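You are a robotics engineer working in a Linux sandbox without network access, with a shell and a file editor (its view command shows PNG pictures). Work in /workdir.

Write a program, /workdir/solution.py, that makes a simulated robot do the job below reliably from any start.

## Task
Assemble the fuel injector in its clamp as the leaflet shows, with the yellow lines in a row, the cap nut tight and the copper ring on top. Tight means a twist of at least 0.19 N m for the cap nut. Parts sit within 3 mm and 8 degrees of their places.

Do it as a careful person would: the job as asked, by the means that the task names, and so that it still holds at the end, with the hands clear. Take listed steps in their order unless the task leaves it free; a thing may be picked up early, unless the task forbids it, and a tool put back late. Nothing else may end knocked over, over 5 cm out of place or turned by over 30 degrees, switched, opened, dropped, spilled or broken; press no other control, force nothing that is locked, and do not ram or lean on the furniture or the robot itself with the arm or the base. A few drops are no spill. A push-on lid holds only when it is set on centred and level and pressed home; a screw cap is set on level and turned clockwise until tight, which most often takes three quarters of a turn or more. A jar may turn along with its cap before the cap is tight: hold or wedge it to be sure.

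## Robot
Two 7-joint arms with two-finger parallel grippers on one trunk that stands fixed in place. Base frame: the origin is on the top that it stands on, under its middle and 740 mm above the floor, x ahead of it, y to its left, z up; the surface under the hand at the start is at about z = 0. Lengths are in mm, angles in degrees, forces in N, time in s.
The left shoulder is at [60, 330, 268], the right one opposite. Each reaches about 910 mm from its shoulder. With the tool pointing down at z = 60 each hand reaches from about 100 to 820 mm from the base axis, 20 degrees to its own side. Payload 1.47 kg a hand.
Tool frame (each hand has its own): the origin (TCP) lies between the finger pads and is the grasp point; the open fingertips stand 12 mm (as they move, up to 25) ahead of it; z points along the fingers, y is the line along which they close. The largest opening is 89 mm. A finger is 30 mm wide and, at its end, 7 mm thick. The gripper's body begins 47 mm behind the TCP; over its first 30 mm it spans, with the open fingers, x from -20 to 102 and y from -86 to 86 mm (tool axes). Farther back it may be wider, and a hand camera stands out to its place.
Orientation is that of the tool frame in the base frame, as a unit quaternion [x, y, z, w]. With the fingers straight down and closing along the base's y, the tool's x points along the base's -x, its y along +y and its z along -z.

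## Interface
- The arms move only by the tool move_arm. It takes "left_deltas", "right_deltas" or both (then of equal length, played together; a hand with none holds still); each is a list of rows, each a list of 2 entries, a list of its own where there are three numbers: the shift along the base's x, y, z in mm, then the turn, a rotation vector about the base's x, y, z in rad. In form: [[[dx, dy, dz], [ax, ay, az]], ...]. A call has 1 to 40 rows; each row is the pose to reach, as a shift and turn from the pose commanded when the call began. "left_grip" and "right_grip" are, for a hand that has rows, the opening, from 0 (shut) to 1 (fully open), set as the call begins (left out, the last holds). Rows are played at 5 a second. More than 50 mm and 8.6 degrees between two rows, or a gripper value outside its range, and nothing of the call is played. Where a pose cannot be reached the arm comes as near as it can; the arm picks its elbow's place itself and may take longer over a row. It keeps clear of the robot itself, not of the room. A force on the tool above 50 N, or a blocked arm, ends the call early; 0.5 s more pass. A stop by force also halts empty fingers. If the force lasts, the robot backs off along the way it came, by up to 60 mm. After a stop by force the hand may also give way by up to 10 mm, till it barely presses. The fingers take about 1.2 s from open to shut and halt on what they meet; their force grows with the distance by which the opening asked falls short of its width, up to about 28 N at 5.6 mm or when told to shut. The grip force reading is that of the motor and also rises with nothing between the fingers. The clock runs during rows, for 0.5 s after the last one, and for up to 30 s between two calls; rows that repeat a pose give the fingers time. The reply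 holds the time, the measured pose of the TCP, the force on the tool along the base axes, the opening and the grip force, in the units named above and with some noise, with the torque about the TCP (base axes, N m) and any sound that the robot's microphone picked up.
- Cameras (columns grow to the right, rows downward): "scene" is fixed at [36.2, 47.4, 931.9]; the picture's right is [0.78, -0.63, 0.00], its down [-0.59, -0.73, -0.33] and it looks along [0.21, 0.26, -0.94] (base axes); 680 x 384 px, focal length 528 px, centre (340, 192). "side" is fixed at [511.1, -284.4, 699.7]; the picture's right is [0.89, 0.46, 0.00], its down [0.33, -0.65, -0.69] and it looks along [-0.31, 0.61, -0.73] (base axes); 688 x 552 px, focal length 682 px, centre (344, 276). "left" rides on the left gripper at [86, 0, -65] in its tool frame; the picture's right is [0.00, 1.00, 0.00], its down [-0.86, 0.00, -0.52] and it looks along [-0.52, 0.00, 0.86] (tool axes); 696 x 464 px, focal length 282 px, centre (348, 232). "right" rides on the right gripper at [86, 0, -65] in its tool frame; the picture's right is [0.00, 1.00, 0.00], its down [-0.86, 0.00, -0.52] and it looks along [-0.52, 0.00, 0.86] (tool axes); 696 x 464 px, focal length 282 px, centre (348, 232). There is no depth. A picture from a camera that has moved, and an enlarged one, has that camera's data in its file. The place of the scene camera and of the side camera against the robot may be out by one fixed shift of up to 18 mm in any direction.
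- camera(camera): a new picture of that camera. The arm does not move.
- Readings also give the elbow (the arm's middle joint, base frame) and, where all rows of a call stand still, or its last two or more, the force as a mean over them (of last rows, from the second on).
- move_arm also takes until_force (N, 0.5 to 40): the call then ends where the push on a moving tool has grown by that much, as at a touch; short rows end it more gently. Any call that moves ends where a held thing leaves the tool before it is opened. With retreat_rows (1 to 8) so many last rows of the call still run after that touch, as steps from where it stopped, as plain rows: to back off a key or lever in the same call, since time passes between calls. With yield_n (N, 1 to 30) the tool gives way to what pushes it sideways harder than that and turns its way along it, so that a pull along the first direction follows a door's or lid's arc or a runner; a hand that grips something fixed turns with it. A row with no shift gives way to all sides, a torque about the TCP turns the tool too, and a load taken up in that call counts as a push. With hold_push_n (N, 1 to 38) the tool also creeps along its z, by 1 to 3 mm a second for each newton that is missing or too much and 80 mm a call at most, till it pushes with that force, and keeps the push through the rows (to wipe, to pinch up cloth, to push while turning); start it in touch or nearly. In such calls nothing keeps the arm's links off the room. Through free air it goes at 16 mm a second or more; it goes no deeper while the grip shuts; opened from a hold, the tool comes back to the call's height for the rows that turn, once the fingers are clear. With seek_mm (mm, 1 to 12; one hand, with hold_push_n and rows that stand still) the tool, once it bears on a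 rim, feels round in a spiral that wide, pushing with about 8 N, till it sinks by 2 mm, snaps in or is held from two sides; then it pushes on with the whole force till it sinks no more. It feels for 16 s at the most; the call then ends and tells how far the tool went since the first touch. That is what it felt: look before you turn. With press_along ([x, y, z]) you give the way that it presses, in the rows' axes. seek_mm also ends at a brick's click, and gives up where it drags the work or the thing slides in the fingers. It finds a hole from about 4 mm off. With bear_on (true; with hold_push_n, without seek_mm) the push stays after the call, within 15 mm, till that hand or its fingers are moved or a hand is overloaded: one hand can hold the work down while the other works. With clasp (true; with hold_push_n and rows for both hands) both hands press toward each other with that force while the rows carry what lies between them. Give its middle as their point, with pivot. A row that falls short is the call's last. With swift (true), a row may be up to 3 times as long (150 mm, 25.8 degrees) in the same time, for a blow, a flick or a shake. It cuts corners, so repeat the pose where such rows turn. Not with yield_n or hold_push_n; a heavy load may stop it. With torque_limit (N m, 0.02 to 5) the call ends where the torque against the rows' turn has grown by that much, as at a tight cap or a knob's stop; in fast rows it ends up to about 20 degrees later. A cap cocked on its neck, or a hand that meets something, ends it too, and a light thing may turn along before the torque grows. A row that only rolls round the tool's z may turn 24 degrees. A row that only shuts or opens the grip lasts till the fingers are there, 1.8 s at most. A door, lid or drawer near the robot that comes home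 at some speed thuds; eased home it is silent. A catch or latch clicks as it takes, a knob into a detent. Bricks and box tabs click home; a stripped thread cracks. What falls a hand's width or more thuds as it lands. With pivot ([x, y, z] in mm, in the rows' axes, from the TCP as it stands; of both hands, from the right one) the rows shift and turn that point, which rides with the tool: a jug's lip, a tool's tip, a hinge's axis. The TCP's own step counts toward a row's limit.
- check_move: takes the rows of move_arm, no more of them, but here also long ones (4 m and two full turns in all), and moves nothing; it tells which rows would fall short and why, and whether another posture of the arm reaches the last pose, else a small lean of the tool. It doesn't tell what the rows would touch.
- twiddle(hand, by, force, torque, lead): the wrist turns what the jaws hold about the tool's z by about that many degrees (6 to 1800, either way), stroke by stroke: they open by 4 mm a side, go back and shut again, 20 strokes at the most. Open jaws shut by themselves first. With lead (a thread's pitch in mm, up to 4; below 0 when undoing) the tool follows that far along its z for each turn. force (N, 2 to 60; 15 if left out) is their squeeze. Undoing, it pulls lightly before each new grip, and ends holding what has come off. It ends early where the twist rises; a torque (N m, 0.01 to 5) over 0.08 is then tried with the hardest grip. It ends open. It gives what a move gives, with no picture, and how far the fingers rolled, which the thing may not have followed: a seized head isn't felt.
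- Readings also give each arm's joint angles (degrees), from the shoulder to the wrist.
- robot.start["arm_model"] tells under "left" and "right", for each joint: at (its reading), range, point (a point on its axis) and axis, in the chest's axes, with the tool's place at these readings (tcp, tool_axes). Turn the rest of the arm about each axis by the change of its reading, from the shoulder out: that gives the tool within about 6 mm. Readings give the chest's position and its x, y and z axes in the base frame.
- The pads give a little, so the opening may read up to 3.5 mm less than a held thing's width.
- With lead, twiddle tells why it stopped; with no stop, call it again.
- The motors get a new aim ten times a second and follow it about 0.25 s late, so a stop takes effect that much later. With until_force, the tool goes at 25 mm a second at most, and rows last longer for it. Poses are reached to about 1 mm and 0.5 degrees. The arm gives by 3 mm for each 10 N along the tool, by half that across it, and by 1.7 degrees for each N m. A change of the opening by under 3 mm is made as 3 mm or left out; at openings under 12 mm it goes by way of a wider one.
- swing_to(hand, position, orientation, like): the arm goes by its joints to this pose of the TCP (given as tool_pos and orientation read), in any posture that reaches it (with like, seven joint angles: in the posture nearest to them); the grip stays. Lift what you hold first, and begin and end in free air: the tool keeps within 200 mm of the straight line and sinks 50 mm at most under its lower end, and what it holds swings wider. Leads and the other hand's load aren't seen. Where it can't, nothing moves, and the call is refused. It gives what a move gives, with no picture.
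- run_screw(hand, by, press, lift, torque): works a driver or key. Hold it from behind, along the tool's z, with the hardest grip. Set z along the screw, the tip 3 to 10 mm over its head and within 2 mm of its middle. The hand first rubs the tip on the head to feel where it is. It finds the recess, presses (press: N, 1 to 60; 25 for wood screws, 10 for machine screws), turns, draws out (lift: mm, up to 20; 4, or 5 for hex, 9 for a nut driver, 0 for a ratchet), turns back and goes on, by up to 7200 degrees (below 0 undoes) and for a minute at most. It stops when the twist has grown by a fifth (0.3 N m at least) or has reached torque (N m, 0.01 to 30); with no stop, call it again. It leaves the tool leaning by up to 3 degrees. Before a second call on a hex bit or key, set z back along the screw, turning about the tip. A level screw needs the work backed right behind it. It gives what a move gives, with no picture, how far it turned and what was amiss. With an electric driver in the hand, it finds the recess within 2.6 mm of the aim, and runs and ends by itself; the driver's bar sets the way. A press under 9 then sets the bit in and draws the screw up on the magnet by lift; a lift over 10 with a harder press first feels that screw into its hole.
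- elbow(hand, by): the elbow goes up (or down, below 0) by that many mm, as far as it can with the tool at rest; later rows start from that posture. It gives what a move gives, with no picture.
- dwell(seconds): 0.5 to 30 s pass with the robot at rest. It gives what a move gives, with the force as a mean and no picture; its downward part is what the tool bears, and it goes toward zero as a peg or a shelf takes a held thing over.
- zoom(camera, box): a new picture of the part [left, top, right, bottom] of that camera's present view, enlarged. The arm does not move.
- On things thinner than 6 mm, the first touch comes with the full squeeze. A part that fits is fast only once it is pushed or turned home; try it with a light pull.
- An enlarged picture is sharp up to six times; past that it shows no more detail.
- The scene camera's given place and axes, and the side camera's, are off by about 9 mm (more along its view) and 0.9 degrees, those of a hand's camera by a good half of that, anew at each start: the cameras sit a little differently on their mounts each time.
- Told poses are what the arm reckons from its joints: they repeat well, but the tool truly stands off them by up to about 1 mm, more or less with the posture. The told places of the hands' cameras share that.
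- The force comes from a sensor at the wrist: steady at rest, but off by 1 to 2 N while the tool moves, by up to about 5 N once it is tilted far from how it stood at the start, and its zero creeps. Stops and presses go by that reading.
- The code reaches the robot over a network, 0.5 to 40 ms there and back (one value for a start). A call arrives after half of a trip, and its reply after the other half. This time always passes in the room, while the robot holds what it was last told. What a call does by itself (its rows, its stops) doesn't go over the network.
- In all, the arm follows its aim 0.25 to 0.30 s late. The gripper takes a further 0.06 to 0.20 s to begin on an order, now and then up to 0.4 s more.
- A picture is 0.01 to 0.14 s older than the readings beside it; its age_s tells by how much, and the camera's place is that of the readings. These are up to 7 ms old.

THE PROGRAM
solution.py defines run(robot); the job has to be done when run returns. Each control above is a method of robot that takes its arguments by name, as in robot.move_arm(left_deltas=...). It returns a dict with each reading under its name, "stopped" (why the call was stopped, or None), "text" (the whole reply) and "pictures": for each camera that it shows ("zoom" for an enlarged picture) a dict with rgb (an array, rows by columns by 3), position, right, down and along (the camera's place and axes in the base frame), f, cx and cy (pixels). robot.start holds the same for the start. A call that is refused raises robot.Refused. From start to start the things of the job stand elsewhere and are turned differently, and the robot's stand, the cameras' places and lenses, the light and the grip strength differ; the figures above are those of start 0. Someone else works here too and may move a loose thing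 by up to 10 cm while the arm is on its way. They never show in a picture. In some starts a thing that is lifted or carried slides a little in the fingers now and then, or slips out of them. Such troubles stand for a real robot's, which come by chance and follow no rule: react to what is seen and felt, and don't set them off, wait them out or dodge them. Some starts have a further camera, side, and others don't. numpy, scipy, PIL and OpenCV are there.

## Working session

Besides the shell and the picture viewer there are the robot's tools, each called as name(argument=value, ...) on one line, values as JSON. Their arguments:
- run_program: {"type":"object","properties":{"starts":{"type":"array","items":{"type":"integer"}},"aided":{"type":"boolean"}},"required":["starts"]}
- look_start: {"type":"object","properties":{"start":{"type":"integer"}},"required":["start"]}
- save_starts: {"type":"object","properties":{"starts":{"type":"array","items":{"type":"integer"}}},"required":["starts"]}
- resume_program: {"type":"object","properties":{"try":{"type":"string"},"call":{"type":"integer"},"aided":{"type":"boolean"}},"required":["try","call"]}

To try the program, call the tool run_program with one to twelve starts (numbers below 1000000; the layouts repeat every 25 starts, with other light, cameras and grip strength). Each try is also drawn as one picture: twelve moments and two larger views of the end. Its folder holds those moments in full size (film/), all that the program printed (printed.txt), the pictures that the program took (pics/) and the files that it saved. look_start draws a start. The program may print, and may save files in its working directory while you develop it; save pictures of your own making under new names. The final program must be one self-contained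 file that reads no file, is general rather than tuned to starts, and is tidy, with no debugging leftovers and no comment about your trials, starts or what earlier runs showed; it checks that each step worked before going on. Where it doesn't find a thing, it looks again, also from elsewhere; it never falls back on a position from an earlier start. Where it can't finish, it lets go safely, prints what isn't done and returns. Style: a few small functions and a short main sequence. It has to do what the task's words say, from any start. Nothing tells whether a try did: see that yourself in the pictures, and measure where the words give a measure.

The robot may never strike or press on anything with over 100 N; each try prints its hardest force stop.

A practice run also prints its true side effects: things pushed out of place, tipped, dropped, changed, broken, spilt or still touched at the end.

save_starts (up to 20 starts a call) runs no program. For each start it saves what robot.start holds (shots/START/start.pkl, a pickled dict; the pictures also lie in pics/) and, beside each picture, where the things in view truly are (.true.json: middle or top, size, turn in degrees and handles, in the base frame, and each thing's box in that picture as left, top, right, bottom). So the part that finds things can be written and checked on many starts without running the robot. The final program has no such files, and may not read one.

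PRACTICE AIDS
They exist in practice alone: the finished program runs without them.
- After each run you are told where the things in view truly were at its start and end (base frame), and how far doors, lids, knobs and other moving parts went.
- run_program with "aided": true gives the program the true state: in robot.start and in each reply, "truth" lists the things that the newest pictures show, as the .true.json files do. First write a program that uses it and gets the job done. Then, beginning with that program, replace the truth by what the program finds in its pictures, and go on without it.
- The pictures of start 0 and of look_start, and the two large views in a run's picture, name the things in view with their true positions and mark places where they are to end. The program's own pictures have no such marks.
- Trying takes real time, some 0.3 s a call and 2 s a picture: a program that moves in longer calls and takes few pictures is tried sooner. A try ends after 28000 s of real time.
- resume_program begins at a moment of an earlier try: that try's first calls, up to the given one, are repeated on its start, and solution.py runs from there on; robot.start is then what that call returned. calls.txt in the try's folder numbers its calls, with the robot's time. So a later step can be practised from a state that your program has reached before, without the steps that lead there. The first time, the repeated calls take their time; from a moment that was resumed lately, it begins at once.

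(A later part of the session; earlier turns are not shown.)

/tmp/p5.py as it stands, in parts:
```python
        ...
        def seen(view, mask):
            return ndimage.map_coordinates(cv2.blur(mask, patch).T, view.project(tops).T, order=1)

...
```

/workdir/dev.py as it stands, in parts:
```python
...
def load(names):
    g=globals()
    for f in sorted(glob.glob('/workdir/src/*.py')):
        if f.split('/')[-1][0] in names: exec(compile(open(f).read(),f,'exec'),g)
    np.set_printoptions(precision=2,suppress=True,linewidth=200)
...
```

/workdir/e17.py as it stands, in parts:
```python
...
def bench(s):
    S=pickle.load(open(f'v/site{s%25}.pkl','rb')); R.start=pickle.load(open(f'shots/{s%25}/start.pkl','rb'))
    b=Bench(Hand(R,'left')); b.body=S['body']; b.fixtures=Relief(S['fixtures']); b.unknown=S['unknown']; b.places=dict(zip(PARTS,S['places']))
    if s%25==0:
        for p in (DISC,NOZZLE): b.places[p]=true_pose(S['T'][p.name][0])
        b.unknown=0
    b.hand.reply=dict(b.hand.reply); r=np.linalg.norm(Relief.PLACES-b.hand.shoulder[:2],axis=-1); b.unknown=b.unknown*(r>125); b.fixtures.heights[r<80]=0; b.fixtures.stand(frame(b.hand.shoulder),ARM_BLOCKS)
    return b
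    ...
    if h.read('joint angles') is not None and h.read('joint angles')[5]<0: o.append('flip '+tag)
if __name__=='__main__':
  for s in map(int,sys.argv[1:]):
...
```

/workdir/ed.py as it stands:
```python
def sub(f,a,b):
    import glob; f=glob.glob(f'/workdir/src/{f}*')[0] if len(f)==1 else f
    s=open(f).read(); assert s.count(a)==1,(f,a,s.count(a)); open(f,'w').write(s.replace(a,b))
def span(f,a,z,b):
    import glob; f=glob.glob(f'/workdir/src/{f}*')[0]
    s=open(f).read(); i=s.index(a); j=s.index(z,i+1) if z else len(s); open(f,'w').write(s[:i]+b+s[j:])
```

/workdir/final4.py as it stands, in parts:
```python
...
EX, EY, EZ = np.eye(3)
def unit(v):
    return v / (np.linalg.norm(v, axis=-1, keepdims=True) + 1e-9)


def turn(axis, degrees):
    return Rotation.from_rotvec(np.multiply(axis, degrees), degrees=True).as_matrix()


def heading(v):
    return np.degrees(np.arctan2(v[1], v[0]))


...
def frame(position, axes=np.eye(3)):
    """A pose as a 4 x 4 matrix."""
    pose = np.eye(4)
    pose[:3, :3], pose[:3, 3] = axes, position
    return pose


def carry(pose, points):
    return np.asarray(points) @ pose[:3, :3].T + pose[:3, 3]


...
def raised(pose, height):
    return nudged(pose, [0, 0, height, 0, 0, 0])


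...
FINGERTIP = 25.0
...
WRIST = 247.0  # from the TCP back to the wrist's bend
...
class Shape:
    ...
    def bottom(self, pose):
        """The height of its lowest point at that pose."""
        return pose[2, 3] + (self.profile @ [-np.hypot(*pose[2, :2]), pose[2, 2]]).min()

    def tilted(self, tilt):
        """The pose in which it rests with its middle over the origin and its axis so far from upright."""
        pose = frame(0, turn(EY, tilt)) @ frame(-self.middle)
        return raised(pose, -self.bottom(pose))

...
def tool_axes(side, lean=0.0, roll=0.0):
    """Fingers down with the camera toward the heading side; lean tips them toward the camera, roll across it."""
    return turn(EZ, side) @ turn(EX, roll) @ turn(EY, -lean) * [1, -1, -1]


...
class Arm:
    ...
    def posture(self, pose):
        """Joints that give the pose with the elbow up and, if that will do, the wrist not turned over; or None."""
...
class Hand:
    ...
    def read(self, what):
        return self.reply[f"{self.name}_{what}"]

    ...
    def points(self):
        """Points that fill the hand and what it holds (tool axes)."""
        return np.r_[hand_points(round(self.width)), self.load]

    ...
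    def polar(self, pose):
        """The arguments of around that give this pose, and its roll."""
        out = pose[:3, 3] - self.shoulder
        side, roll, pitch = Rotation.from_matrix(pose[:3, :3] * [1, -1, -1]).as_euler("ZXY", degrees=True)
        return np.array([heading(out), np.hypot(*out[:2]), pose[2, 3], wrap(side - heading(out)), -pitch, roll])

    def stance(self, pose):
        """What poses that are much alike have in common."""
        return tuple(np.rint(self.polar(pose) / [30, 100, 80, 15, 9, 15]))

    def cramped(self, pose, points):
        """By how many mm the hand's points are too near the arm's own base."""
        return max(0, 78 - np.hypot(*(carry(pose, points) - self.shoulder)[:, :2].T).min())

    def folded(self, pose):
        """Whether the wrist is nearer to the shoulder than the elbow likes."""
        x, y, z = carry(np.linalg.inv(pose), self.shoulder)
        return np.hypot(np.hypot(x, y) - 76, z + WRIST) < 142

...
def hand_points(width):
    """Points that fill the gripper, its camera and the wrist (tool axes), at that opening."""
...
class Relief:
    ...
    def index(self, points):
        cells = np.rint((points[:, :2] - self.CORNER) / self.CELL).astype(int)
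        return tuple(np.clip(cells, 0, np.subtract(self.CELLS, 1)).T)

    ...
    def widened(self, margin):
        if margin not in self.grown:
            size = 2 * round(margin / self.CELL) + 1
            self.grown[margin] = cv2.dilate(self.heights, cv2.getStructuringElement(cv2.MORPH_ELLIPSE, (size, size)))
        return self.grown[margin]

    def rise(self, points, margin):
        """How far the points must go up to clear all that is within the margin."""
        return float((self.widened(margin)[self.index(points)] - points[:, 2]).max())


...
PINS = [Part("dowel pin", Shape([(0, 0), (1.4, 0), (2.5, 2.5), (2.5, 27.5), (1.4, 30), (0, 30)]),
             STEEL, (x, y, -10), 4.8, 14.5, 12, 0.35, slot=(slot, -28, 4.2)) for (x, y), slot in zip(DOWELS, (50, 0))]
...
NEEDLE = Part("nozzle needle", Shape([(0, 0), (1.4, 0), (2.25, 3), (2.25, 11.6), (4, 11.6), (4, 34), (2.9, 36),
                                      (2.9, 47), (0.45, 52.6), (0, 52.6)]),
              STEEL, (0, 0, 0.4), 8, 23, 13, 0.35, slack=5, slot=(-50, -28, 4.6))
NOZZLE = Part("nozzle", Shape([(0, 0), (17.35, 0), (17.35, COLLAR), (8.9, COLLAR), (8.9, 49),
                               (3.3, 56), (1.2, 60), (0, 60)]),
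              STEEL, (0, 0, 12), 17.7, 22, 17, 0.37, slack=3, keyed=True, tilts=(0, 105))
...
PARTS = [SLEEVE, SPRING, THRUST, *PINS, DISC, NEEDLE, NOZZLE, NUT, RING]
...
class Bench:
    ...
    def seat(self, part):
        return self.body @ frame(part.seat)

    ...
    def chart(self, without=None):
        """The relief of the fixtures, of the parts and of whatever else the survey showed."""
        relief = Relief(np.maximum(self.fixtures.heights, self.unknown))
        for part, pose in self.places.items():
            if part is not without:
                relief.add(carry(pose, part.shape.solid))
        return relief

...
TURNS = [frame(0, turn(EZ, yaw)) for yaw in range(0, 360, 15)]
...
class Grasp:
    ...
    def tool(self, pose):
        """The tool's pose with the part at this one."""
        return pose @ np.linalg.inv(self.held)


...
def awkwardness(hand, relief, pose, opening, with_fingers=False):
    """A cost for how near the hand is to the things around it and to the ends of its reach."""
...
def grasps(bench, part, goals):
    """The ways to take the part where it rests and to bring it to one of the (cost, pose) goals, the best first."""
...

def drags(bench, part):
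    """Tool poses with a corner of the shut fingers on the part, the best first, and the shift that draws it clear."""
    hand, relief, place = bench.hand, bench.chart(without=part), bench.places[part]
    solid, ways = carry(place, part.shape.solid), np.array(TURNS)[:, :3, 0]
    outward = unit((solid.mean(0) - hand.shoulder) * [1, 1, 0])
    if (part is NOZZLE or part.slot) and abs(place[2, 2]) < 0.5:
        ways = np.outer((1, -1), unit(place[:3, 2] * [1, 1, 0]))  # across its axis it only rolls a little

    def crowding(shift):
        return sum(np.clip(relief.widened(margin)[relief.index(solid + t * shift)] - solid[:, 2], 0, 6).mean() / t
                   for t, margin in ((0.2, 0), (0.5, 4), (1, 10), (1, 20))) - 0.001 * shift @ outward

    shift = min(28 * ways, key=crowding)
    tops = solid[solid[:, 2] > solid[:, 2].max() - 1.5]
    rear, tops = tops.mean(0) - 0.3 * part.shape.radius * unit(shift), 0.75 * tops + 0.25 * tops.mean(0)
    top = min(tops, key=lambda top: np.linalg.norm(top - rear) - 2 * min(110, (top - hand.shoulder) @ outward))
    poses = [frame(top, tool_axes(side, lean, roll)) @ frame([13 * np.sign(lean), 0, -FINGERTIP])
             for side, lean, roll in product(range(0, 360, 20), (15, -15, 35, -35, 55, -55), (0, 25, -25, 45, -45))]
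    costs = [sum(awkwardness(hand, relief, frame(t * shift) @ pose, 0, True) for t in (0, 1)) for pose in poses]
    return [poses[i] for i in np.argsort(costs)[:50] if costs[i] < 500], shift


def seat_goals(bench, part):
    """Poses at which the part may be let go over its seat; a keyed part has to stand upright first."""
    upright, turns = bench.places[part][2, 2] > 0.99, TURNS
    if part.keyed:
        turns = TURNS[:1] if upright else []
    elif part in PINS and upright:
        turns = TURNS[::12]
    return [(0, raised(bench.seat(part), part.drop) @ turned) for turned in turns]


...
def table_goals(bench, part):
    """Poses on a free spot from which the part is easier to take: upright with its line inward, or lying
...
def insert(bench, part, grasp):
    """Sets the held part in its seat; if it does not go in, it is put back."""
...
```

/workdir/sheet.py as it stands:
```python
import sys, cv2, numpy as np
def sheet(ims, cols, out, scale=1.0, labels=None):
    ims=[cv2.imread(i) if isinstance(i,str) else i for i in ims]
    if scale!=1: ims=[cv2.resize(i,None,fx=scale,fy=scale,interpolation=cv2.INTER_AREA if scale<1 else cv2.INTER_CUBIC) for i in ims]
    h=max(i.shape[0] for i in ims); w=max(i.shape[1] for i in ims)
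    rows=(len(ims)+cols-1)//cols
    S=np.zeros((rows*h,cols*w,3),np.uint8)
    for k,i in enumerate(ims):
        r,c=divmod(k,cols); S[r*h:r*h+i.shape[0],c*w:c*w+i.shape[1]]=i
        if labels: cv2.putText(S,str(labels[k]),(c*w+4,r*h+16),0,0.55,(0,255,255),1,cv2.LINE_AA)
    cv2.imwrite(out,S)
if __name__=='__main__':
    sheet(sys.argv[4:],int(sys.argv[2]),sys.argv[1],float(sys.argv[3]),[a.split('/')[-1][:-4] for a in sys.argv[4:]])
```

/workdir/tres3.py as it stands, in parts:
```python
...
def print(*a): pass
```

```bash
cd /workdir && ls runs/063_start155/film runs/063_start155/*.txt; cut -c1-200 runs/063_start155/log.txt | head -70; cat devhook.py
```

```text
runs/063_start155/calls.txt
runs/063_start155/log.txt
runs/063_start155/printed.txt

runs/063_start155/film:
00_0s.png
01_46s.png
02_122s.png
03_198s.png
04_330s.png
05_531s.png
06_793s.png
07_1050s.png
08_1304s.png
09_1635s.png
10_2078s.png
11_2492s.png
restored 0.99
locate nozzle needle [225.7 545.1  30.9] 1.0 0.33 0.0 T162 478 4 t90 y-98
TROUBLE nozzle needle it was not found [ 52.4 270.7 146.1  45.1  -0.    0. ] 88.8 T162 478 4 t90 y-98 33
 set 0.21 [0.8 1.  0.9] [0. 0.] T162 478 4 t90 y-98 42
locate nozzle needle [225.5 545.1  30.9] 1.0 0.31 0.0 T162 478 4 t90 y-98
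locate nozzle needle [162.3 478.    4. ] 0.0 0.78 0.11 T162 478 4 t90 y-98
 DRAGGED [27.7 -4.2 -0. ] [ 57.5 190.7  31.1 -77.5  35.  -25. ] [27.3 -4.3 -0.4] T166 475 4 t90 y-98
TROUBLE nozzle needle the fingers could not get round it [ 50.3 203.3  30.7 -70.4  35.1 -25. ] 0.0 T166 475 4 t90 y-98 95
 set 0.24 [1.  0.8 1.4] [0. 0.] T166 475 4 t90 y-98 106
locate nozzle needle [225.8 545.3  30.9] 1.0 0.32 0.0 T166 475 4 t90 y-98
locate nozzle needle [176.2 467.9   4. ] 0.0 0.43 0.13 T166 475 4 t90 y-98
locate nozzle needle [166.2 475.4   4. ] 0.0 0.92 0.13 T166 475 4 t90 y-98
 DRAGGED [-27.7   4.2   0. ] [ 54.6 182.7  33.7  65.4 -35.    0. ] [-28.    4.5   0.2] T158 477 5 t95 y-105
TROUBLE nozzle needle the fingers could not get round it [ 63.1 172.   33.9  56.9 -34.9   0.1] 0.0 T158 477 5 t95 y-105 164
 set 0.29 [-0.4  1.   1.8] [0. 0.] T158 473 4 t90 y-101 174
locate nozzle needle [225.6 545.3  30.9] 1.0 0.32 0.0 T158 473 4 t90 y-101
locate nozzle needle [158.2 473.8   4. ] 0.0 0.9 0.13 T158 473 4 t90 y-101
 DRAGGED [-27.5   5.1   0. ] [  58.1  184.6   30.8 -138.1   55.     0. ] [-27.8   5.7   1. ] T157 474 4 t90 y-97
TROUBLE nozzle needle the fingers could not get round it [  66.7  176.8   31.8 -146.8   54.8   -0.1] 0.0 T157 474 4 t90 y-97 227
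 set 0.23 [0.8 0.8 1.4] [0. 0.] T157 474 4 t90 y-97 239
locate nozzle needle [229.8 545.5  30.9] 1.0 0.29 0.0 T157 474 4 t90 y-97
locate nozzle needle [156.9 474.2   4. ] 0.0 0.94 0.13 T157 474 4 t90 y-97
 DRAGGED [-27.8   3.4   0. ] [ 56.9 175.2  33.7  83.1 -35.    0. ] [-28.1   3.9  -0.7] T155 475 4 t90 y-97
TROUBLE nozzle needle the fingers could not get round it [ 65.9 165.1  33.   74.2 -35.2   0.1] 0.0 T155 475 4 t90 y-97 289
 set 0.36 [-0.6  0.7  1.8] [0. 0.] T155 475 4 t90 y-97 299
locate nozzle needle [225.7 545.3  30.9] 1.0 0.34 0.0 T155 475 4 t90 y-97
locate nozzle needle [155.2 474.7   4. ] 0.0 0.96 0.13 T155 475 4 t90 y-97
 DRAGGED [-27.8   3.3   0. ] [  57.3  175.9   33.7 -117.3   35.     0. ] [-27.7   3.   -0.3] T147 475 5 t96 y-98
TROUBLE nozzle needle the fingers could not get round it [  66.   165.4   33.4 -125.7   35.1   -0. ] 0.0 T147 475 5 t96 y-98 351
 set 0.32 [-0.3  0.7  1.7] [0. 0.] T146 472 4 t90 y-104 362
locate nozzle needle [225.7 545.3  30.9] 1.0 0.34 0.0 T146 472 4 t90 y-104
locate nozzle needle [146.4 471.8   4. ] 0.0 0.99 0.13 T146 472 4 t90 y-104
   SHORT 410 [-0.3  0.2  3.1  0.   0.   0. ] [ 69. 161.  36.  71. -35.   0.] [-94. -13.  -3. 171.  29.  52.  19.]
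 DRAGGED [-27.2   6.8   0. ] [ 59.4 166.7  33.7  80.6 -35.    0. ] [-26.6   6.9  -1.1] T145 472 4 t90 y-104
TROUBLE nozzle needle the fingers could not get round it [ 68.8 161.2  32.6  71.2 -35.1   0. ] 0.0 T145 472 4 t90 y-104 411
 set 0.36 [-0.3  0.8  2.5] [0. 0.] T145 472 4 t90 y-104 422
locate nozzle needle [225.4 545.1  30.9] 1.0 0.33 0.0 T145 472 4 t90 y-104
locate nozzle needle [145.2 471.8   4. ] 0.0 0.99 0.13 T145 472 4 t90 y-104
   SHORT 474 [-0.8  0.1  3.1  0.   0.   0. ] [ 73. 160.  34. -93.  55.   0.] [-121.    6.    3.  163.   38.   64. -172.]
 DRAGGED [-27.1   6.9   0. ] [ 63.  164.2  30.8 -83.   55.    0. ] [-26.7   6.8  -0.4] T144 472 4 t90 y-103
TROUBLE nozzle needle the fingers could not get round it [ 72.6 160.4  30.4 -92.7  55.    0.1] 0.0 T144 472 4 t90 y-103 475
 set 0.22 [1.  0.6 1.9] [0. 0.] T144 472 4 t90 y-103 487
locate nozzle needle [225.6 545.4  30.9] 1.0 0.33 0.0 T144 472 4 t90 y-103
locate nozzle needle [144.2 471.8   4. ] 0.0 0.85 0.13 T144 472 4 t90 y-103
   SHORT 532 [ 0.   0.1  3.2 -0.1 -0.1 -0.2] [  73.  163.   34. -113.   55.   -0.] [-101.   10.   -6.  156.   29.   68. -173.]
 DRAGGED [-27.3   6.4   0. ] [  63.1  167.5   30.8 -103.1   55.    -0. ] [-27.2   6.5  -0.5] T142 473 4 t90 y-103
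TROUBLE nozzle needle the fingers could not get round it [  72.8  163.2   30.3 -112.7   54.9   -0.1] 0.0 T142 473 4 t90 y-103 533
 set 0.4 [-0.6  0.8  1.6] [0. 0.] T142 473 4 t90 y-103 545
locate nozzle needle [225.6 545.   30.9] 1.0 0.32 0.0 T142 473 4 t90 y-103
locate nozzle needle [141.9 473.3   4. ] 0.0 0.89 0.13 T142 473 4 t90 y-103
   SHORT 597 [ 0.3 -0.1  3.  -0.1 -0.1 -0. ] [ 74. 160.  33. -94.  55.  -0.] [-122.    6.    2.  163.   37.   64. -172.]
 DRAGGED [-27.3   6.3   0. ] [ 64.2 163.2  30.8 -84.2  55.    0. ] [-27.4   6.6  -0.5] T141 473 4 t90 y-103
TROUBLE nozzle needle the fingers could not get round it [ 74.2 159.7  30.3 -94.1  54.8   0.1] 0.0 T141 473 4 t90 y-103 598
RESULT False
import pickle, time
np.set_printoptions(precision=1,suppress=True,linewidth=200)
LOG=open('log.txt','w'); TRUTH={}; SC={}; NKEEP=[0]; T0=time.time()
import builtins
def say(*a): builtins.print(*[round(float(x),2) if isinstance(x,(float,np.floating)) else x for x in a],file=LOG,flush=True)
def keep(tag,views,**more):
    NKEEP[0]+=1
    pickle.dump(dict(views=[dict(jpg=cv2.imencode('.jpg',v.rgb.astype(np.uint8),[cv2.IMWRITE_JPEG_QUALITY,98,cv2.IMWRITE_JPEG_SAMPLING_FACTOR,cv2.IMWRITE_JPEG_SAMPLING_FACTOR_444])[1],position=v.told[:3,3],right=v.told[:3,0],down=v.told[:3,1],along=v.told[:3,2],f=v.lens[0,0],cx=v.lens[0,2],cy=v.lens[1,2]) for v in views],mount=views[0].mount.copy(),table=views[0].table.copy(),truth=dict(TRUTH),**more),open(f'k{NKEEP[0]:03d}_{tag.replace(" ","-")}.pkl','wb'))
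def note_truth(reply):
    L=reply.get('truth') or []
    for n in {t['name'] for t in L}: TRUTH[n]=[t for t in L if t['name']==n]
def true(n): return 'T'+';'.join('%d %d %d t%d y%d'%(*t['centre'],t['tilt'],t['yaw']) for t in TRUTH.get(n,[])) if TRUTH else ''
class Spy:
    def __init__(s,r): s.r=r; s.n=0; s.w=None; note_truth(r.start)
    def watch(s,hand,part,held): s.w=[hand,part,carry(held,part.shape.middle),held,0]
    def slid(s,r):
        if not s.w or not len(s.w[0].load) or not r.get('truth') or 'left_tool_pos' not in r: return
        P=frame(r['left_tool_pos'],Rotation.from_quat(r['left_orientation']).as_matrix())
        L=[(carry(np.linalg.inv(P),t['centre']),t['tilt']) for t in r['truth'] if t['name']==s.w[1].name]
        if not L: return
        c,t=min(L,key=lambda l:np.linalg.norm(l[0])); e=np.degrees(np.arccos(abs((P@s.w[3])[2,2]).clip(0,1))); dt=min(t,180-t)-e
        if np.abs(c-s.w[2]).max()>1.9 or abs(dt-s.w[4])>3: say('   SLID',s.n,s.w[1].name,c-s.w[2],'tilt',round(dt),'z',P[2,3]); s.w[2]=c; s.w[4]=dt
    def __getattr__(s,k):
        a=getattr(s.r,k)
        if k in('start','Refused'): return a
        def call(**kw):
            r=a(**kw); s.n+=1; note_truth(r); s.slid(r)
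            for key in r:
                if 'sound' in key or 'heard' in key: say('   SOUND',s.n,r[key])
            for key in r:
                if key.startswith('hardest press') and r[key]!=SC.get('hp'): SC['hp']=r[key]; say('   STOP PRESS',s.n,r[key])
            if r.get('stopped') and 'as much as was asked' not in r['stopped']: say('   STOP',s.n,k,r['stopped'][:130])
            return r
        return call
def restore(robot,d,xy,index):
    import glob,json
    from PIL import Image
    S=pickle.load(open('/workdir/shots/%d/start.pkl'%(int(d.split('start')[1])%25),'rb')); robot.start.setdefault('arm_model',S['arm_model']); robot.start.setdefault('chest position',S['chest position'])
    b=Bench(Hand(robot,'left')); h=b.hand
    def V(p):
        j=json.load(open(p)); j['rgb']=np.array(Image.open(p[:-4]+'png').convert('RGB')); return View(j,h.mount,h.table)
    b.first_views=[V(p) for p in sorted(glob.glob(f'/workdir/runs/{d}/pics/*_left.json'))[1:8]]; h.table[:]=table_colour(b.first_views)
    b.body,s=calibrate(BODY,frame([*xy,BODY_TOP]),[V(p) for p in sorted(glob.glob(f'/workdir/runs/{d}/pics/*_zoom.json'))[:5]]); say('restored',s)
    b.mounted=PARTS[:index]
    return b
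```

View /workdir/runs/063_start155/film.png

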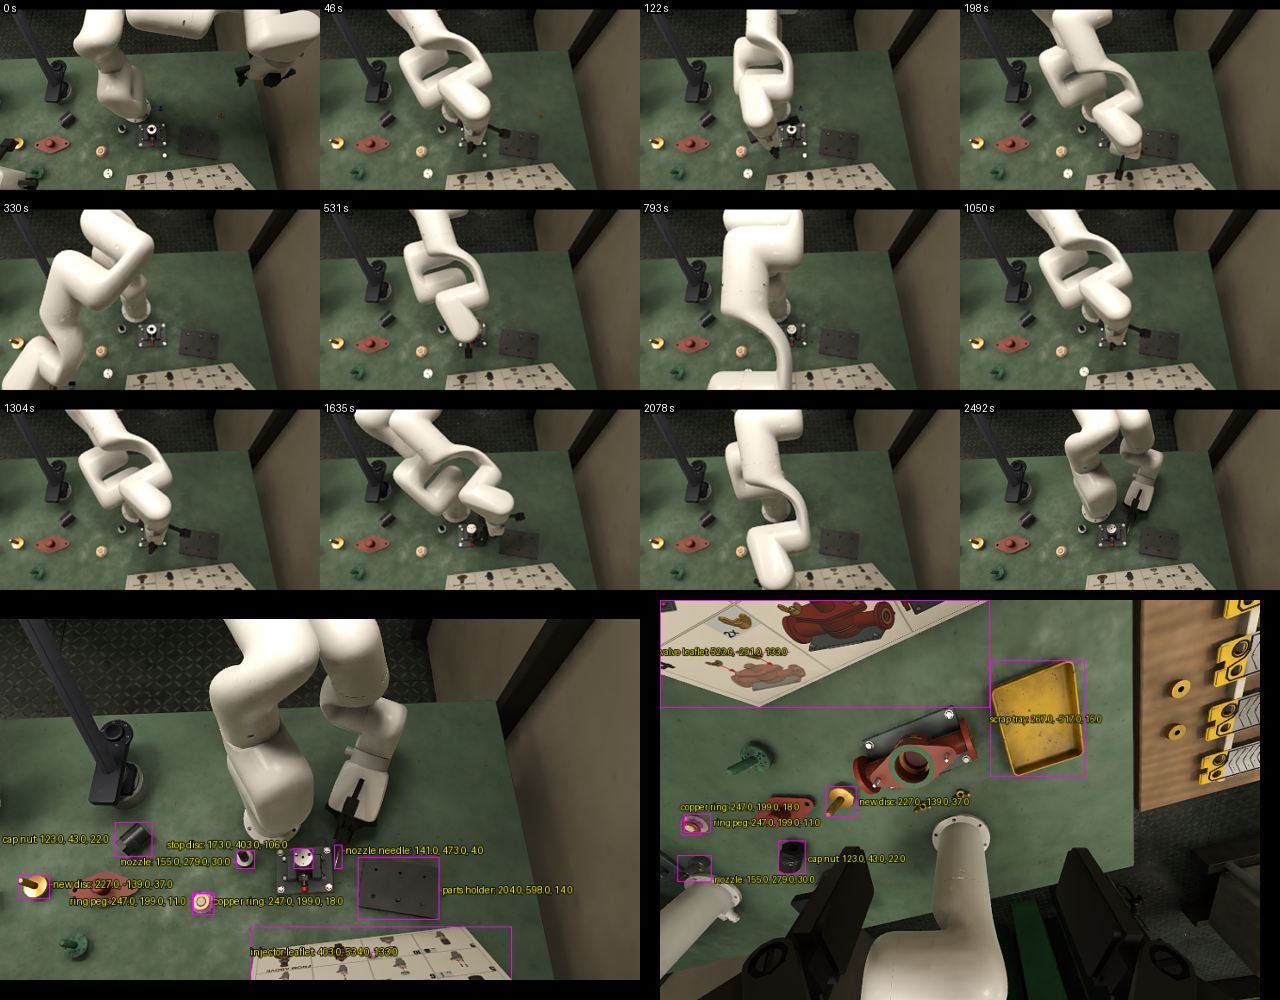

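```bash
cd /workdir && cat e57.py; cat dev.py; cat ed.py; cat par; ls v/site*.pkl | wc -l; nproc
```

```text
from e17 import *
for s in map(int,sys.argv[1:]):
  o=[]; rng=np.random.default_rng(s)
  for part in (SLEEVE,SPRING,THRUST,THRUST,PINS[1],DISC,NEEDLE,NUT,NUT,RING):
    b=bench(s); h=b.hand
    for p in PARTS[:PARTS.index(part)]: b.places[p]=b.seat(p)
    rel=b.chart(without=part)
    while 1:
        tilt=rng.choice(part.tilts()[1:] or [0]); yaw=rng.integers(360); xy=(b.places[part][:2,3]+rng.uniform(-70,70,2)).round()
        P=frame([*xy,0],turn(EZ,yaw))@part.shape.tilted(tilt); g=rel.heights[rel.index(carry(P,part.shape.solid))]
        if g.max()==g.min()<=16: break
    b.places[part]=raised(P,g.max()); w=''; z=g.max()
    for k in range(4):
        seen={}
        for g in grasps(b,part,seat_goals(b,part)+table_goals(b,part)):
            E=g.pick,g.tool(g.goal)
            for e in E:
                if h.stance(e) not in seen: seen[h.stance(e)]=h.arm.posture(e) is not None
            if all(seen[h.stance(e)] for e in E) or len(seen)>80: break
        else: w+=' NONE'; break
        h.tried.update(h.stance(e) for e in E)
        w+=' %s%d'%('S' if g.goal[2,3]>50 else 'U' if g.goal[2,2]>.9 else 'L',g.cost)
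        if g.goal[2,3]>50: break
        b.places[part]=g.goal
    if 'NONE' in w or k>1: o.append('%s:%d:%d:%d:%d:%d r%d%s'%(part.name[-6:],*xy,tilt,yaw,z,h.polar(P)[1],w))
  if o: print(s,' | '.join(o),flush=True)
import glob, pickle, json, sys, time
def load(names):
    g=globals()
    for f in sorted(glob.glob('/workdir/src/*.py')):
        if f.split('/')[-1][0] in names: exec(compile(open(f).read(),f,'exec'),g)
    np.set_printoptions(precision=2,suppress=True,linewidth=200)
from sheet import sheet
def truth(s):
    T={}
    for c in ('scene','left','right','side'):
        try: L=json.load(open(f'/workdir/shots/{s%25}/pics/000_{c}.true.json'))['things']
        except FileNotFoundError: continue
        for t in L: T[(t['name'],tuple(t['centre']))]=t
    return list(T.values())
def draw(view,items,gamma=0.75):
    im=np.ascontiguousarray(((view.rgb/255)**gamma*255).astype(np.uint8)[...,::-1])
    for shape,pose in items:
        _,px,n,sh=view.outline(shape,pose)
        for u in px[0][sh[0]]:
            if abs(u).max()<3000: cv2.circle(im,(int(u[0]*16),int(u[1]*16)),14,(0,0,255),-1,cv2.LINE_AA,4)
    return im
def kept(path,mount=None):
    d=pickle.load(open(path,'rb')); m=d['mount'].copy() if mount is None else mount
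    for v in d['views']: v['rgb']=cv2.imdecode(v['jpg'],1)
    tb=d['table'] if 'table' in d else TABLE
    d['views']=[View(v,m,tb) for v in d['views']]
    if 'survey' in path: tb[:]=table_colour(d['views'])
    return d
import numpy; TABLE=numpy.zeros(3); SC={}
def say(*a): pass
def keep(*a,**k): pass
def true(n): pass
def datasets(pat='runs/02[456]_*'):
    for d in sorted(glob.glob(pat),key=lambda d:int(d.split('start')[1])):
        s=int(d.split('start')[1]); m=pickle.load(open(sorted(glob.glob(d+'/k*body.pkl'))[-1],'rb'))['mount']
        L=open(d+'/log.txt').read().split('body [')[1].replace(']',' ').split(); B=frame([float(x) for x in L[:3]],turn(EZ,float(L[3])))
        yield s,d,m,B
def true_pose(t):
    h={'spacer sleeve':13,'spring':31,'cap nut':60}.get(t['name'],t['size'][2])
    A=turn(EZ,t['yaw']-90)@(turn(EY,90) if t['tilt']>45 else np.eye(3))
    return frame(np.array(t['centre'])-A[:,2]*h/2,A)
def sub(f,a,b):
    import glob; f=glob.glob(f'/workdir/src/{f}*')[0] if len(f)==1 else f
    s=open(f).read(); assert s.count(a)==1,(f,a,s.count(a)); open(f,'w').write(s.replace(a,b))
def span(f,a,z,b):
    import glob; f=glob.glob(f'/workdir/src/{f}*')[0]
    s=open(f).read(); i=s.index(a); j=s.index(z,i+1) if z else len(s); open(f,'w').write(s[:i]+b+s[j:])
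#!/bin/bash
export OMP_NUM_THREADS=1 OPENBLAS_NUM_THREADS=1
f=$1; shift; a=(); b=(); i=0; for s in "$@"; do if ((i++%2)); then a+=($s); else b+=($s); fi; done
python $f ${a[@]} > o1.txt 2>&1 & python $f ${b[@]} > o2.txt 2>&1; wait; cat o1.txt o2.txt | sed 's/np.float..//g' | tr -s ' ' | tr -d '()'
25
2
```

```bash
cd /workdir && cat e17.py; cat > e74.py <<'EOF'
from e17 import *
# thin parts lying beside holder / clamp plate
def case(b,part,rng):
    rel=b.chart(without=part)
    while 1:
        fix,hx,hy=((b.holder,78,52),(b.body,49,58))[rng.integers(2)]
        gap=rng.choice([0.3,3,7,12]); side=rng.integers(4); a,c=(hx,hy) if side%2==0 else (hy,hx)
        yaw=rng.choice([0,0,10,25,50])*rng.choice([1,-1]); L=part.shape.height/2
        F=frame(fix[:3,3]*[1,1,0],fix[:3,:3])@frame(0,turn(EZ,90*side))
        P=F@frame([a+gap+part.shape.radius+L*abs(np.sin(np.radians(yaw))),rng.uniform(-c,c),0],turn(EZ,90+yaw+180*rng.integers(2)))@part.shape.tilted(90)
        g=rel.heights[rel.index(carry(P,part.shape.core))]
        if (g>0).mean()<0.3 and b.hand.polar(P)[1]>85: return P,'%s g%d y%d r%d'%('H' if hx==78 else 'C',gap,yaw,b.hand.polar(P)[1])
def first(b,part):
    h=b.hand; seen={}
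    for g in grasps(b,part,seat_goals(b,part)+table_goals(b,part)):
        E=g.pick,g.tool(g.goal)
        for e in E:
            if h.stance(e) not in seen: seen[h.stance(e)]=h.arm.posture(e) is not None
        if all(seen[h.stance(e)] for e in E) or len(seen)>80: return g
if __name__=='__main__':
 for s in map(int,sys.argv[1:]):
  o=[]; rng=np.random.default_rng(s)
  for part in (PINS[1],PINS[1],NEEDLE,NEEDLE):
    b=bench(s)
    for p in PARTS[:PARTS.index(part)]: b.places[p]=b.seat(p)
    b.places[part],w=case(b,part,rng); g=first(b,part)
    o.append(part.name[-3:]+' '+w+(' NONE' if g is None else ' %s%d w%d'%('S' if g.goal[2,3]>50 else 'L',g.cost,g.width)))
  print(s,' | '.join(o),flush=True)
EOF
time ./par e74.py 0 1 2 3 4 5 6 7 8 9 10 11
```

```text
import dev; dev.load('abcdefgh'); from dev import *
class R: start=pickle.load(open('shots/0/start.pkl','rb'))
def bench(s):
    S=pickle.load(open(f'v/site{s%25}.pkl','rb')); R.start=pickle.load(open(f'shots/{s%25}/start.pkl','rb'))
    b=Bench(Hand(R,'left')); b.body=S['body']; b.fixtures=Relief(S['fixtures']); b.unknown=S['unknown']; b.places=dict(zip(PARTS,S['places']))
    if s%25==0:
        for p in (DISC,NOZZLE): b.places[p]=true_pose(S['T'][p.name][0])
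        b.unknown=0
    b.hand.reply=dict(b.hand.reply); r=np.linalg.norm(Relief.PLACES-b.hand.shoulder[:2],axis=-1); b.unknown=b.unknown*(r>125); b.fixtures.heights[r<80]=0; b.fixtures.stand(frame(b.hand.shoulder),ARM_BLOCKS)
    return b
def put(h,pose,w):
    h.aim=pose; h.reply['left_joint angles']=h.arm.posture(pose); h.reply['left_gripper_width']=w
def go(b,pose,above,w,o,tag):
    h=b.hand; h.reply['left_gripper_width']=w
    if h.arm.posture(pose) is None: o.append('NOIK '+tag); return
    if b.route(pose,above) is None:
        via=h.around(np.clip(h.polar(h.aim)[0],-90,50),270,280); a=b.route(via,0) is not None; put(h,via,w); o.append('VIA %s %d%d'%(tag,a,b.route(pose,above) is not None))
    put(h,pose,w)
    if h.read('joint angles') is not None and h.read('joint angles')[5]<0: o.append('flip '+tag)
if __name__=='__main__':
  for s in map(int,sys.argv[1:]):
    b=bench(s); o=[]; t0=time.time(); h=b.hand; b.relief=b.chart()
    for br in SURVEY: go(b,h.around(*br,330,0,20),0,89,o,'survey%d'%br[0])
    for part in PARTS:
        for k in range(3):
            b.relief=b.chart(); n=part.name[-6:]
            for p in b.lookouts(carry(b.places[part],part.shape.middle),115,2): go(b,p,0,89,o,n+'.look')
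            g=next((g for g in grasps(b,part,seat_goals(b,part)+table_goals(b,part)) if h.arm.posture(g.pick) is not None and h.arm.posture(g.tool(g.goal)) is not None),None)
            if not g: o.append(n+' NONE r%d'%b.hand.polar(b.places[part])[1]); break
            re=g.goal[2,3]<60
            if re or k or g.cost>33: o.append('%s%s %d w%d r%d %d/%d/%d>%d/%d'%('RELAY '*int(re),n,g.cost,g.width,b.hand.polar(g.pick)[1],*np.rint(b.hand.polar(g.pick)[3:]),*np.rint(b.hand.polar(g.tool(g.goal))[3:5])))
            go(b,g.pick,25,g.opening,o,n+'.pick'); del b.places[part]; b.relief=b.chart(); h.load=carry(g.held,part.shape.rim[0])
            go(b,g.tool(g.goal),16,g.width,o,n+'.place'); h.load=h.load[:0]
            if not re: break
            b.places[part]=g.goal
        b.places[part]=b.seat(part); b.relief=b.chart()
        for p in b.lookouts(b.body[:3,3],70,2): go(b,p,0,89,o,n+'.set')
    print(s,'R%d'%b.hand.polar(b.body)[1],' | '.join(o),'t%d'%(time.time()-t0),flush=True)
Traceback most recent call last:
 File "/workdir/e74.py", line 26, in <module>
 b.places[part],w=caseb,part,rng; g=firstb,part
 ~~~~^^^^^^^^^^^^
 File "/workdir/e74.py", line 6, in case
 fix,hx,hy=b.holder,78,52,b.body,49,58[rng.integers2]
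 ^^^^^^^^
AttributeError: 'Bench' object has no attribute 'holder'
Traceback most recent call last:
 File "/workdir/e74.py", line 26, in <module>
 b.places[part],w=caseb,part,rng; g=firstb,part
 ~~~~^^^^^^^^^^^^
 File "/workdir/e74.py", line 6, in case
 fix,hx,hy=b.holder,78,52,b.body,49,58[rng.integers2]
 ^^^^^^^^
AttributeError: 'Bench' object has no attribute 'holder'
real	0m0.965s
user	0m0.999s
sys	0m0.281s
```

```bash
cd /workdir && python - <<'EOF'
from ed import *
sub('e17.py',"    if s%25==0:\n","    b.holder=S['holder'] if 'holder' in S else None\n    if s%25==0:\n")
import pickle; print(pickle.load(open('v/site3.pkl','rb')).keys())
EOF
time ./par e74.py 0 1 2 3 4 5 6 7 8 9 10 11
```

```text
dict_keys(['R', 'places', 'fixtures', 'unknown', 'body', 'mount', 'T'])
Traceback most recent call last:
 File "/workdir/e74.py", line 26, in <module>
 b.places[part],w=caseb,part,rng; g=firstb,part
 ~~~~^^^^^^^^^^^^
 File "/workdir/e74.py", line 9, in case
 F=framefix[:3,3]*[1,1,0],fix[:3,:3]@frame0,turnEZ,90*side
 ~~~^^^^^^
TypeError: 'NoneType' object is not subscriptable
Traceback most recent call last:
 File "/workdir/e74.py", line 26, in <module>
 b.places[part],w=caseb,part,rng; g=firstb,part
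 ~~~~^^^^^^^^^^^^
 File "/workdir/e74.py", line 9, in case
 F=framefix[:3,3]*[1,1,0],fix[:3,:3]@frame0,turnEZ,90*side
 ~~~^^^^^^
TypeError: 'NoneType' object is not subscriptable
real	0m3.482s
user	0m3.774s
sys	0m0.134s
```

```bash
cd /workdir && python - <<'EOF'
from ed import *
sub('e17.py',"    b.holder=S['holder'] if 'holder' in S else None\n","    p,q=b.places[PINS[0]][:3,3],b.places[NEEDLE][:3,3]; b.holder=frame((p+q)/2*[1,1,0],turn(EZ,heading(p-q)))@frame([0,28,0])\n")
EOF
time ./par e74.py 0 1 2 3 4 5 6 7 8 9 10 11
```

```text
1 pin H g7 y50 r226 S47 w4 | pin H g3 y10 r284 NONE | dle C g7 y0 r156 NONE | dle C g3 y25 r210 NONE
3 pin C g0 y0 r104 NONE | pin H g0 y-10 r338 NONE | dle C g7 y0 r121 NONE | dle H g3 y10 r364 L109 w52
5 pin C g12 y50 r96 NONE | pin H g0 y50 r222 S87 w4 | dle H g3 y-10 r399 NONE | dle C g7 y0 r189 L155 w52
7 pin C g7 y-50 r268 NONE | pin H g3 y-50 r321 S51 w4 | dle H g12 y-10 r155 NONE | dle C g3 y10 r165 NONE
9 pin H g12 y0 r225 L119 w30 | pin C g7 y-50 r157 S92 w4 | dle H g0 y-10 r287 L120 w52 | dle C g3 y-25 r211 S148 w8
11 pin H g0 y-10 r405 L160 w30 | pin H g0 y-50 r430 S63 w4 | dle C g12 y-25 r342 S47 w8 | dle H g7 y0 r351 L129 w52
0 pin C g7 y0 r345 S94 w4 | pin H g12 y-50 r260 S44 w4 | dle C g7 y50 r333 S35 w8 | dle H g12 y0 r289 L121 w52
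2 pin C g3 y0 r238 L159 w30 | pin H g7 y-25 r295 L108 w30 | dle C g3 y25 r244 S101 w8 | dle C g3 y-25 r356 NONE
4 pin C g12 y-10 r293 L120 w30 | pin H g7 y0 r318 L138 w30 | dle C g12 y10 r243 NONE | dle C g3 y-25 r224 NONE
6 pin H g7 y0 r410 L134 w30 | pin H g12 y25 r332 S66 w4 | dle C g7 y0 r340 NONE | dle C g0 y-50 r228 L174 w8
8 pin C g3 y50 r174 NONE | pin C g12 y0 r185 NONE | dle H g0 y-10 r389 L129 w52 | dle H g0 y0 r357 NONE
10 pin C g12 y0 r177 NONE | pin C g7 y0 r134 NONE | dle H g3 y50 r297 S36 w8 | dle C g7 y-25 r152 L205 w8
real	0m54.926s
user	1m44.246s
sys	0m0.482s
```

```bash
cd /workdir && cp -r src src_final4 && grep -n "DEV" src/*.py | cut -c1-200; python - <<'EOF'
from ed import *
span('h','def drags(','def seat_goals(','''def hindrance(hand, relief, solid, shift):
    """A cost for what a part meets if it is shifted so, and for what is then beside it."""
    cost = sum(np.clip(relief.widened(margin)[relief.index(solid + t * shift)] - solid[:, 2], 0, 6).mean() / t
               for t, margin in ((0.2, 0), (0.5, 4), (1, 10), (1, 20)))
    return cost - 0.001 * np.hypot(*(solid.mean(0) + shift - hand.shoulder)[:2])


def drags(bench, part):
    """(tool pose, shift) by which a corner of the shut fingers, set on the part, draws it clear; the best first."""
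    hand, relief, place = bench.hand, bench.chart(without=part), bench.places[part]
    solid, ways = carry(place, part.shape.solid), np.array(TURNS)[:, :3, 0]
    outward = unit((solid.mean(0) - hand.shoulder) * [1, 1, 0])
    if part is NOZZLE and abs(place[2, 2]) < 0.5:
        ways = np.outer((1, -1), unit(place[:3, 2] * [1, 1, 0]))  # across its axis it only rolls a little
    shift = min(28 * ways, key=lambda shift: hindrance(hand, relief, solid, shift))
    tops = solid[solid[:, 2] > solid[:, 2].max() - 1.5]
    rear, tops = tops.mean(0) - 0.3 * part.shape.radius * unit(shift), 0.75 * tops + 0.25 * tops.mean(0)
    top = min(tops, key=lambda top: np.linalg.norm(top - rear) - 2 * min(110, (top - hand.shoulder) @ outward))
    poses = [frame(top, tool_axes(side, lean, roll)) @ frame([13 * np.sign(lean), 0, -FINGERTIP])
             for side, lean, roll in product(range(0, 360, 20), (15, -15, 35, -35, 55, -55), (0, 25, -25, 45, -45))]
    costs = [sum(awkwardness(hand, relief, frame(t * shift) @ pose, 0, True) for t in (0, 1)) for pose in poses]
    return [(poses[i], shift) for i in np.argsort(costs)[:50] if costs[i] < 500]


def shoves(bench, part):
    """(tool pose, shift) by which the shut fingers push a thin part clear from one of its ends; the best first."""
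    hand, relief, place = bench.hand, bench.chart(without=part), bench.places[part]
    solid, axis, found = carry(place, part.shape.solid), unit(place[:3, 2] * [1, 1, 0]), []
    for way, side, lean, roll in product((axis, -axis), range(0, 360, 30), (2, -2, 20, -20, 40, -40, 55, -55), (0, 20, -20, 40, -40)):
        end = carry(place, part.shape.middle) - (part.shape.height / 2 + 12) * way
        pose = frame(end, tool_axes(heading(way) + side, lean, roll)) @ frame([11 * np.sign(lean), -4 * np.sign(roll), -FINGERTIP])
        pose = raised(pose, part.shape.bottom(place) + 0.5 - carry(pose, hand_points(0))[:, 2].min())
        cost = awkwardness(hand, bench.relief, pose, 0, True)
        for length in (22, 36, 50, 64, 78):
            cost = max(cost, awkwardness(hand, relief, frame(length * way) @ pose, 0, True))
            if cost > 500:
                break
            found.append((cost + 20 * hindrance(hand, relief, solid, (length - 6) * way) + 0.2 * length, pose, length * way))
    return [item[1:] for item in sorted(found, key=lambda item: item[0])[:100]]


''')
EOF
cat > e75.py <<'EOF'
from e74 import *
for s in map(int,sys.argv[1:]):
  o=[]; rng=np.random.default_rng(s)
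  for part in (PINS[1],PINS[1],NEEDLE,NEEDLE):
    b=bench(s); h=b.hand
    for p in PARTS[:PARTS.index(part)]: b.places[p]=b.seat(p)
    b.places[part],w=case(b,part,rng); w=part.name[-3:]+' '+w
    for k in range(6):
        b.relief=b.chart(); g=first(b,part)
        if g is not None: w+=' OK'; break
        t0=time.time(); L=shoves(b,part)
        c=next(((p,d) for p,d in L if h.arm.posture(p) is not None and h.arm.posture(frame(d)@p) is not None),None)
        if c is None: w+=' STUCK%d'%len(L); break
        h.tried[h.stance(c[0])]+=1; n=np.linalg.norm(c[1]); b.places[part]=frame(c[1]*(n-6)/n)@b.places[part]; w+=' %+d(r%d)'%(n*np.sign(c[1]@b.places[part][:3,2]),h.polar(b.places[part])[1])
    if k or 'OK' not in w: o.append(w)
  if o: print(s,' | '.join(o),flush=True)
EOF
python - <<'EOF'
import sys; sys.path.insert(0,'/workdir')
import dev; dev.load('abcd'); from dev import *
for lean,roll in((20,0),(0,20)):
    A=tool_axes(0,lean,roll); P=hand_points(0); P=P[P[:,2]>20]; print(lean,roll,P[(P@A.T)[:,2].argmin()])
EOF
time ./par e75.py 0 1 2 3 4 5 6 7 8 9 10 11
```

```text
src/c_see.py:79:        self.rgb = picture["rgb"]  #DEV
src/d_hand.py:135:        if not reached and not reply["stopped"] and np.abs(self.read("contact_force")).max() < 3: say("   SHORT", self.robot.n, between(self.pose, pose), self.polar(pose).round(), np
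src/d_hand.py:147:            say("   REFUSED", self.robot.n, self.polar(poses[-1]).round(), joints.round(), np.round(self.read("joint angles")))  #DEV
src/d_hand.py:149:        if np.abs(joints - reply[self.name + "_joint angles"])[3:].max() > 8: say("   POSTURE", self.robot.n, joints.round(), reply[self.name + "_joint angles"])  #DEV
src/g_site.py:46:        keep("survey", self.views, part=astray and PARTS.index(astray))  #DEV
src/g_site.py:78:            keep("body", views); say("body", pose[:3, 3], heading(pose[:3, 0]), share, self.hand.mount)  #DEV
src/g_site.py:184:        self.fits = sorted((round(f[1], 2) for f in fits), reverse=True)[:3]; self.best = max(f[1] for f in fits)  #DEV
src/g_site.py:204:        keep(part.name, views); say("locate", part.name, carry(pose, part.shape.middle), pose[2, 2], score, self.odds(part, pose), true(part.name))  #DEV
src/g_site.py:262:            say("   NOROUTE", hand.polar(hand.aim).round(), hand.polar(goal).round(), np.round(hand.read("joint angles")))  #DEV
src/i_job.py:17:    keep("hover", [view]); say(" hover", share, (seen - pose)[:2, 3], hand.polar(grasp.pick), hand.polar(grasp.tool(grasp.goal))[3:], grasp.cost)  #DEV
src/i_job.py:28:    say(" gripped", hand.width, off, hand.read("contact_force"), hand.robot.n); hand.robot.watch(hand, part, grasp.held)  #DEV
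src/i_job.py:29:    keep("grip", [hand.look(carry(hand.pose @ grasp.held, part.shape.middle), 90)], tool=hand.pose, held=grasp.held, part=PARTS.index(part))  #DEV
src/i_job.py:70:        hand.robot.camera(camera="left"); say(" DRAGGED", shift, hand.polar(pose), between(pose, hand.pose)[:3], true(part.name))  #DEV
src/i_job.py:86:        say(" RELAID", true(part.name))  #DEV
src/i_job.py:102:            say("  seek", hand.reply["text"][-130:].replace("\n", " "))  #DEV
src/i_job.py:105:        say("  peck", between(place, hand.pose)[:3], true(part.name))  #DEV
src/i_job.py:127:    say("  press", _, -miss[:3], felt, true("dowel pin"))  #DEV
src/i_job.py:137:        keep("held", [hand.look(carry(hand.pose @ grasp.held, part.shape.middle), 90)], tool=hand.pose, held=grasp.held, body=bench.body, part=PARTS.index(part)); say(" entry", carry(
src/i_job.py:158:    say("  touch", between(pose, hand.pose)[:3], hand.read("contact_force"), hand.polar(pose)[4])  #DEV
src/i_job.py:182:            say("  pinch", true("dowel pin"))  #DEV
src/i_job.py:192:        say("  excess", excess)  #DEV
src/i_job.py:205:        say("  lean", carry(pose - bench.seat(pin), 2 * pin.shape.middle), share, true("dowel pin"))  #DEV
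src/i_job.py:224:        say(" twiddle", hand.reply["fingers rolled"], hand.pose[:3, 3], true("cap nut"), true("nozzle"), true("stop disc"), hand.robot.n)  #DEV
src/i_job.py:225:        say("   text", hand.reply["text"].replace("\n", " | "))  #DEV
src/i_job.py:247:    keep("set", views, body=bench.body, part=PARTS.index(part)); say(" set", share / part.sure, (pose - seat)[:3, 3], colour[:2].round(2), true(part.name), hand.robot.n)  #DEV
src/j_main.py:33:            say("TROUBLE", part.name, trouble, bench.hand.polar(bench.hand.pose), bench.hand.width, true(part.name), bench.hand.robot.n)  #DEV
src/j_main.py:40:    robot = Spy(robot)  #DEV
src/j_main.py:49:    say("real", time.time() - T0, robot.n)  #DEV
1 pin H g3 y10 r284 -21r276 STUCK0 | dle C g7 y0 r156 +21r152 +21r149 STUCK0 | dle C g3 y25 r210 STUCK0
3 pin C g0 y0 r104 STUCK0 | pin H g0 y-10 r338 STUCK0 | dle C g7 y0 r121 +21r111 +21r103 +21r97 -21r103 +21r97 -21r103
5 pin C g12 y50 r96 -21r96 -21r99 STUCK0 | dle H g3 y-10 r399 +21r402 +21r405 STUCK0
7 pin C g7 y-50 r268 +21r257 +21r247 OK | dle H g12 y-10 r155 -49r124 OK | dle C g3 y10 r165 -21r149 -21r134 +21r149 -21r134 -21r118 OK
2 dle C g3 y-25 r356 -21r356 -21r357 STUCK0
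4 dle C g12 y10 r243 +21r232 OK | dle C g3 y-25 r224 +21r222 +21r221 +21r222 STUCK0
6 dle C g7 y0 r340 +63r389 OK
8 pin C g3 y50 r174 +21r188 +21r203 OK | pin C g12 y0 r185 -77r205 OK | dle H g0 y0 r357 STUCK0
10 pin C g12 y0 r177 -21r192 -21r207 STUCK0 | pin C g7 y0 r134 +21r129 +35r125 +21r126 -21r125 +21r126 -21r125Traceback (most recent call last):
  File "<stdin>", line 4, in <module>
NameError: name 'hand_points' is not defined

real	1m48.456s
user	3m32.680s
sys	0m0.451s
```

```bash
cd /workdir && cat > e76.py <<'EOF'
from e74 import *
def awk(hand, relief, pose, opening, with_fingers=False):
    points, (spin, _, roll) = hand_points(opening), hand.polar(pose)[3:]
    placed, in_finger = carry(pose, points), points[:, 2] > -34
    cost = 4 * hand.cramped(pose, points) + 25 * hand.folded(pose) + (spin / 45) ** 2 + 0.4 * abs(roll)
    wrist_out = np.hypot(*(carry(pose, -WRIST * EZ) - hand.shoulder)[:2])
    cost += 0.2 * (1 + pose[2, 2]) * max(0, 250 - wrist_out) + 6 * hand.tried[hand.stance(pose)]
    for margin, weight in ((0, 1000), (4, 30), (8, 10), (14, 4)):
        cost += weight * (relief.rise(placed[~in_finger], margin + 4) > -4
                          or with_fingers and relief.rise(placed[in_finger], margin) > -0.2)
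    return cost
dev.awkwardness=awk
for lean,roll in((20,0),(0,20)):
    A=tool_axes(0,lean,roll); P=hand_points(0); P=P[P[:,2]>20]; print(lean,roll,P[(P@A.T)[:,2].argmin()])
exec(open('e75.py').read())
EOF
time ./par e76.py 0 1 2 3 4 5 6 7 8 9 10 11
```

```text
20 0 [-15. 0. 25.]
0 20 [-15. 7. 25.]
1 dle C g7 y0 r156 +21r152 +21r149 STUCK0 | dle C g3 y25 r210 STUCK0
3 pin C g0 y0 r104 STUCK0 | pin H g0 y-10 r338 -21r327 OK | dle C g7 y0 r121 +21r111 +21r103 -21r111 +21r103 -21r111 +21r103
5 pin C g12 y50 r96 -21r96 -21r99 STUCK0 | dle H g3 y-10 r399 +21r402 +21r405 STUCK0
7 pin C g7 y-50 r268 +21r257 +21r247 OK | dle H g12 y-10 r155 -77r110 OK | dle C g3 y10 r165 +35r195 +21r210 +21r226 OK
20 0 [-15. 0. 25.]
0 20 [-15. 7. 25.]
2 dle C g3 y-25 r356 -21r356 -21r357 STUCK0
8 pin C g3 y50 r174 +21r188 +21r203 OK | pin C g12 y0 r185 -77r205 OK | dle H g0 y0 r357 STUCK0
10 pin C g12 y0 r177 -21r192 -21r207 STUCK0 | pin C g7 y0 r134 -63r164 OK
real	1m40.468s
user	2m58.924s
sys	0m0.488s
```

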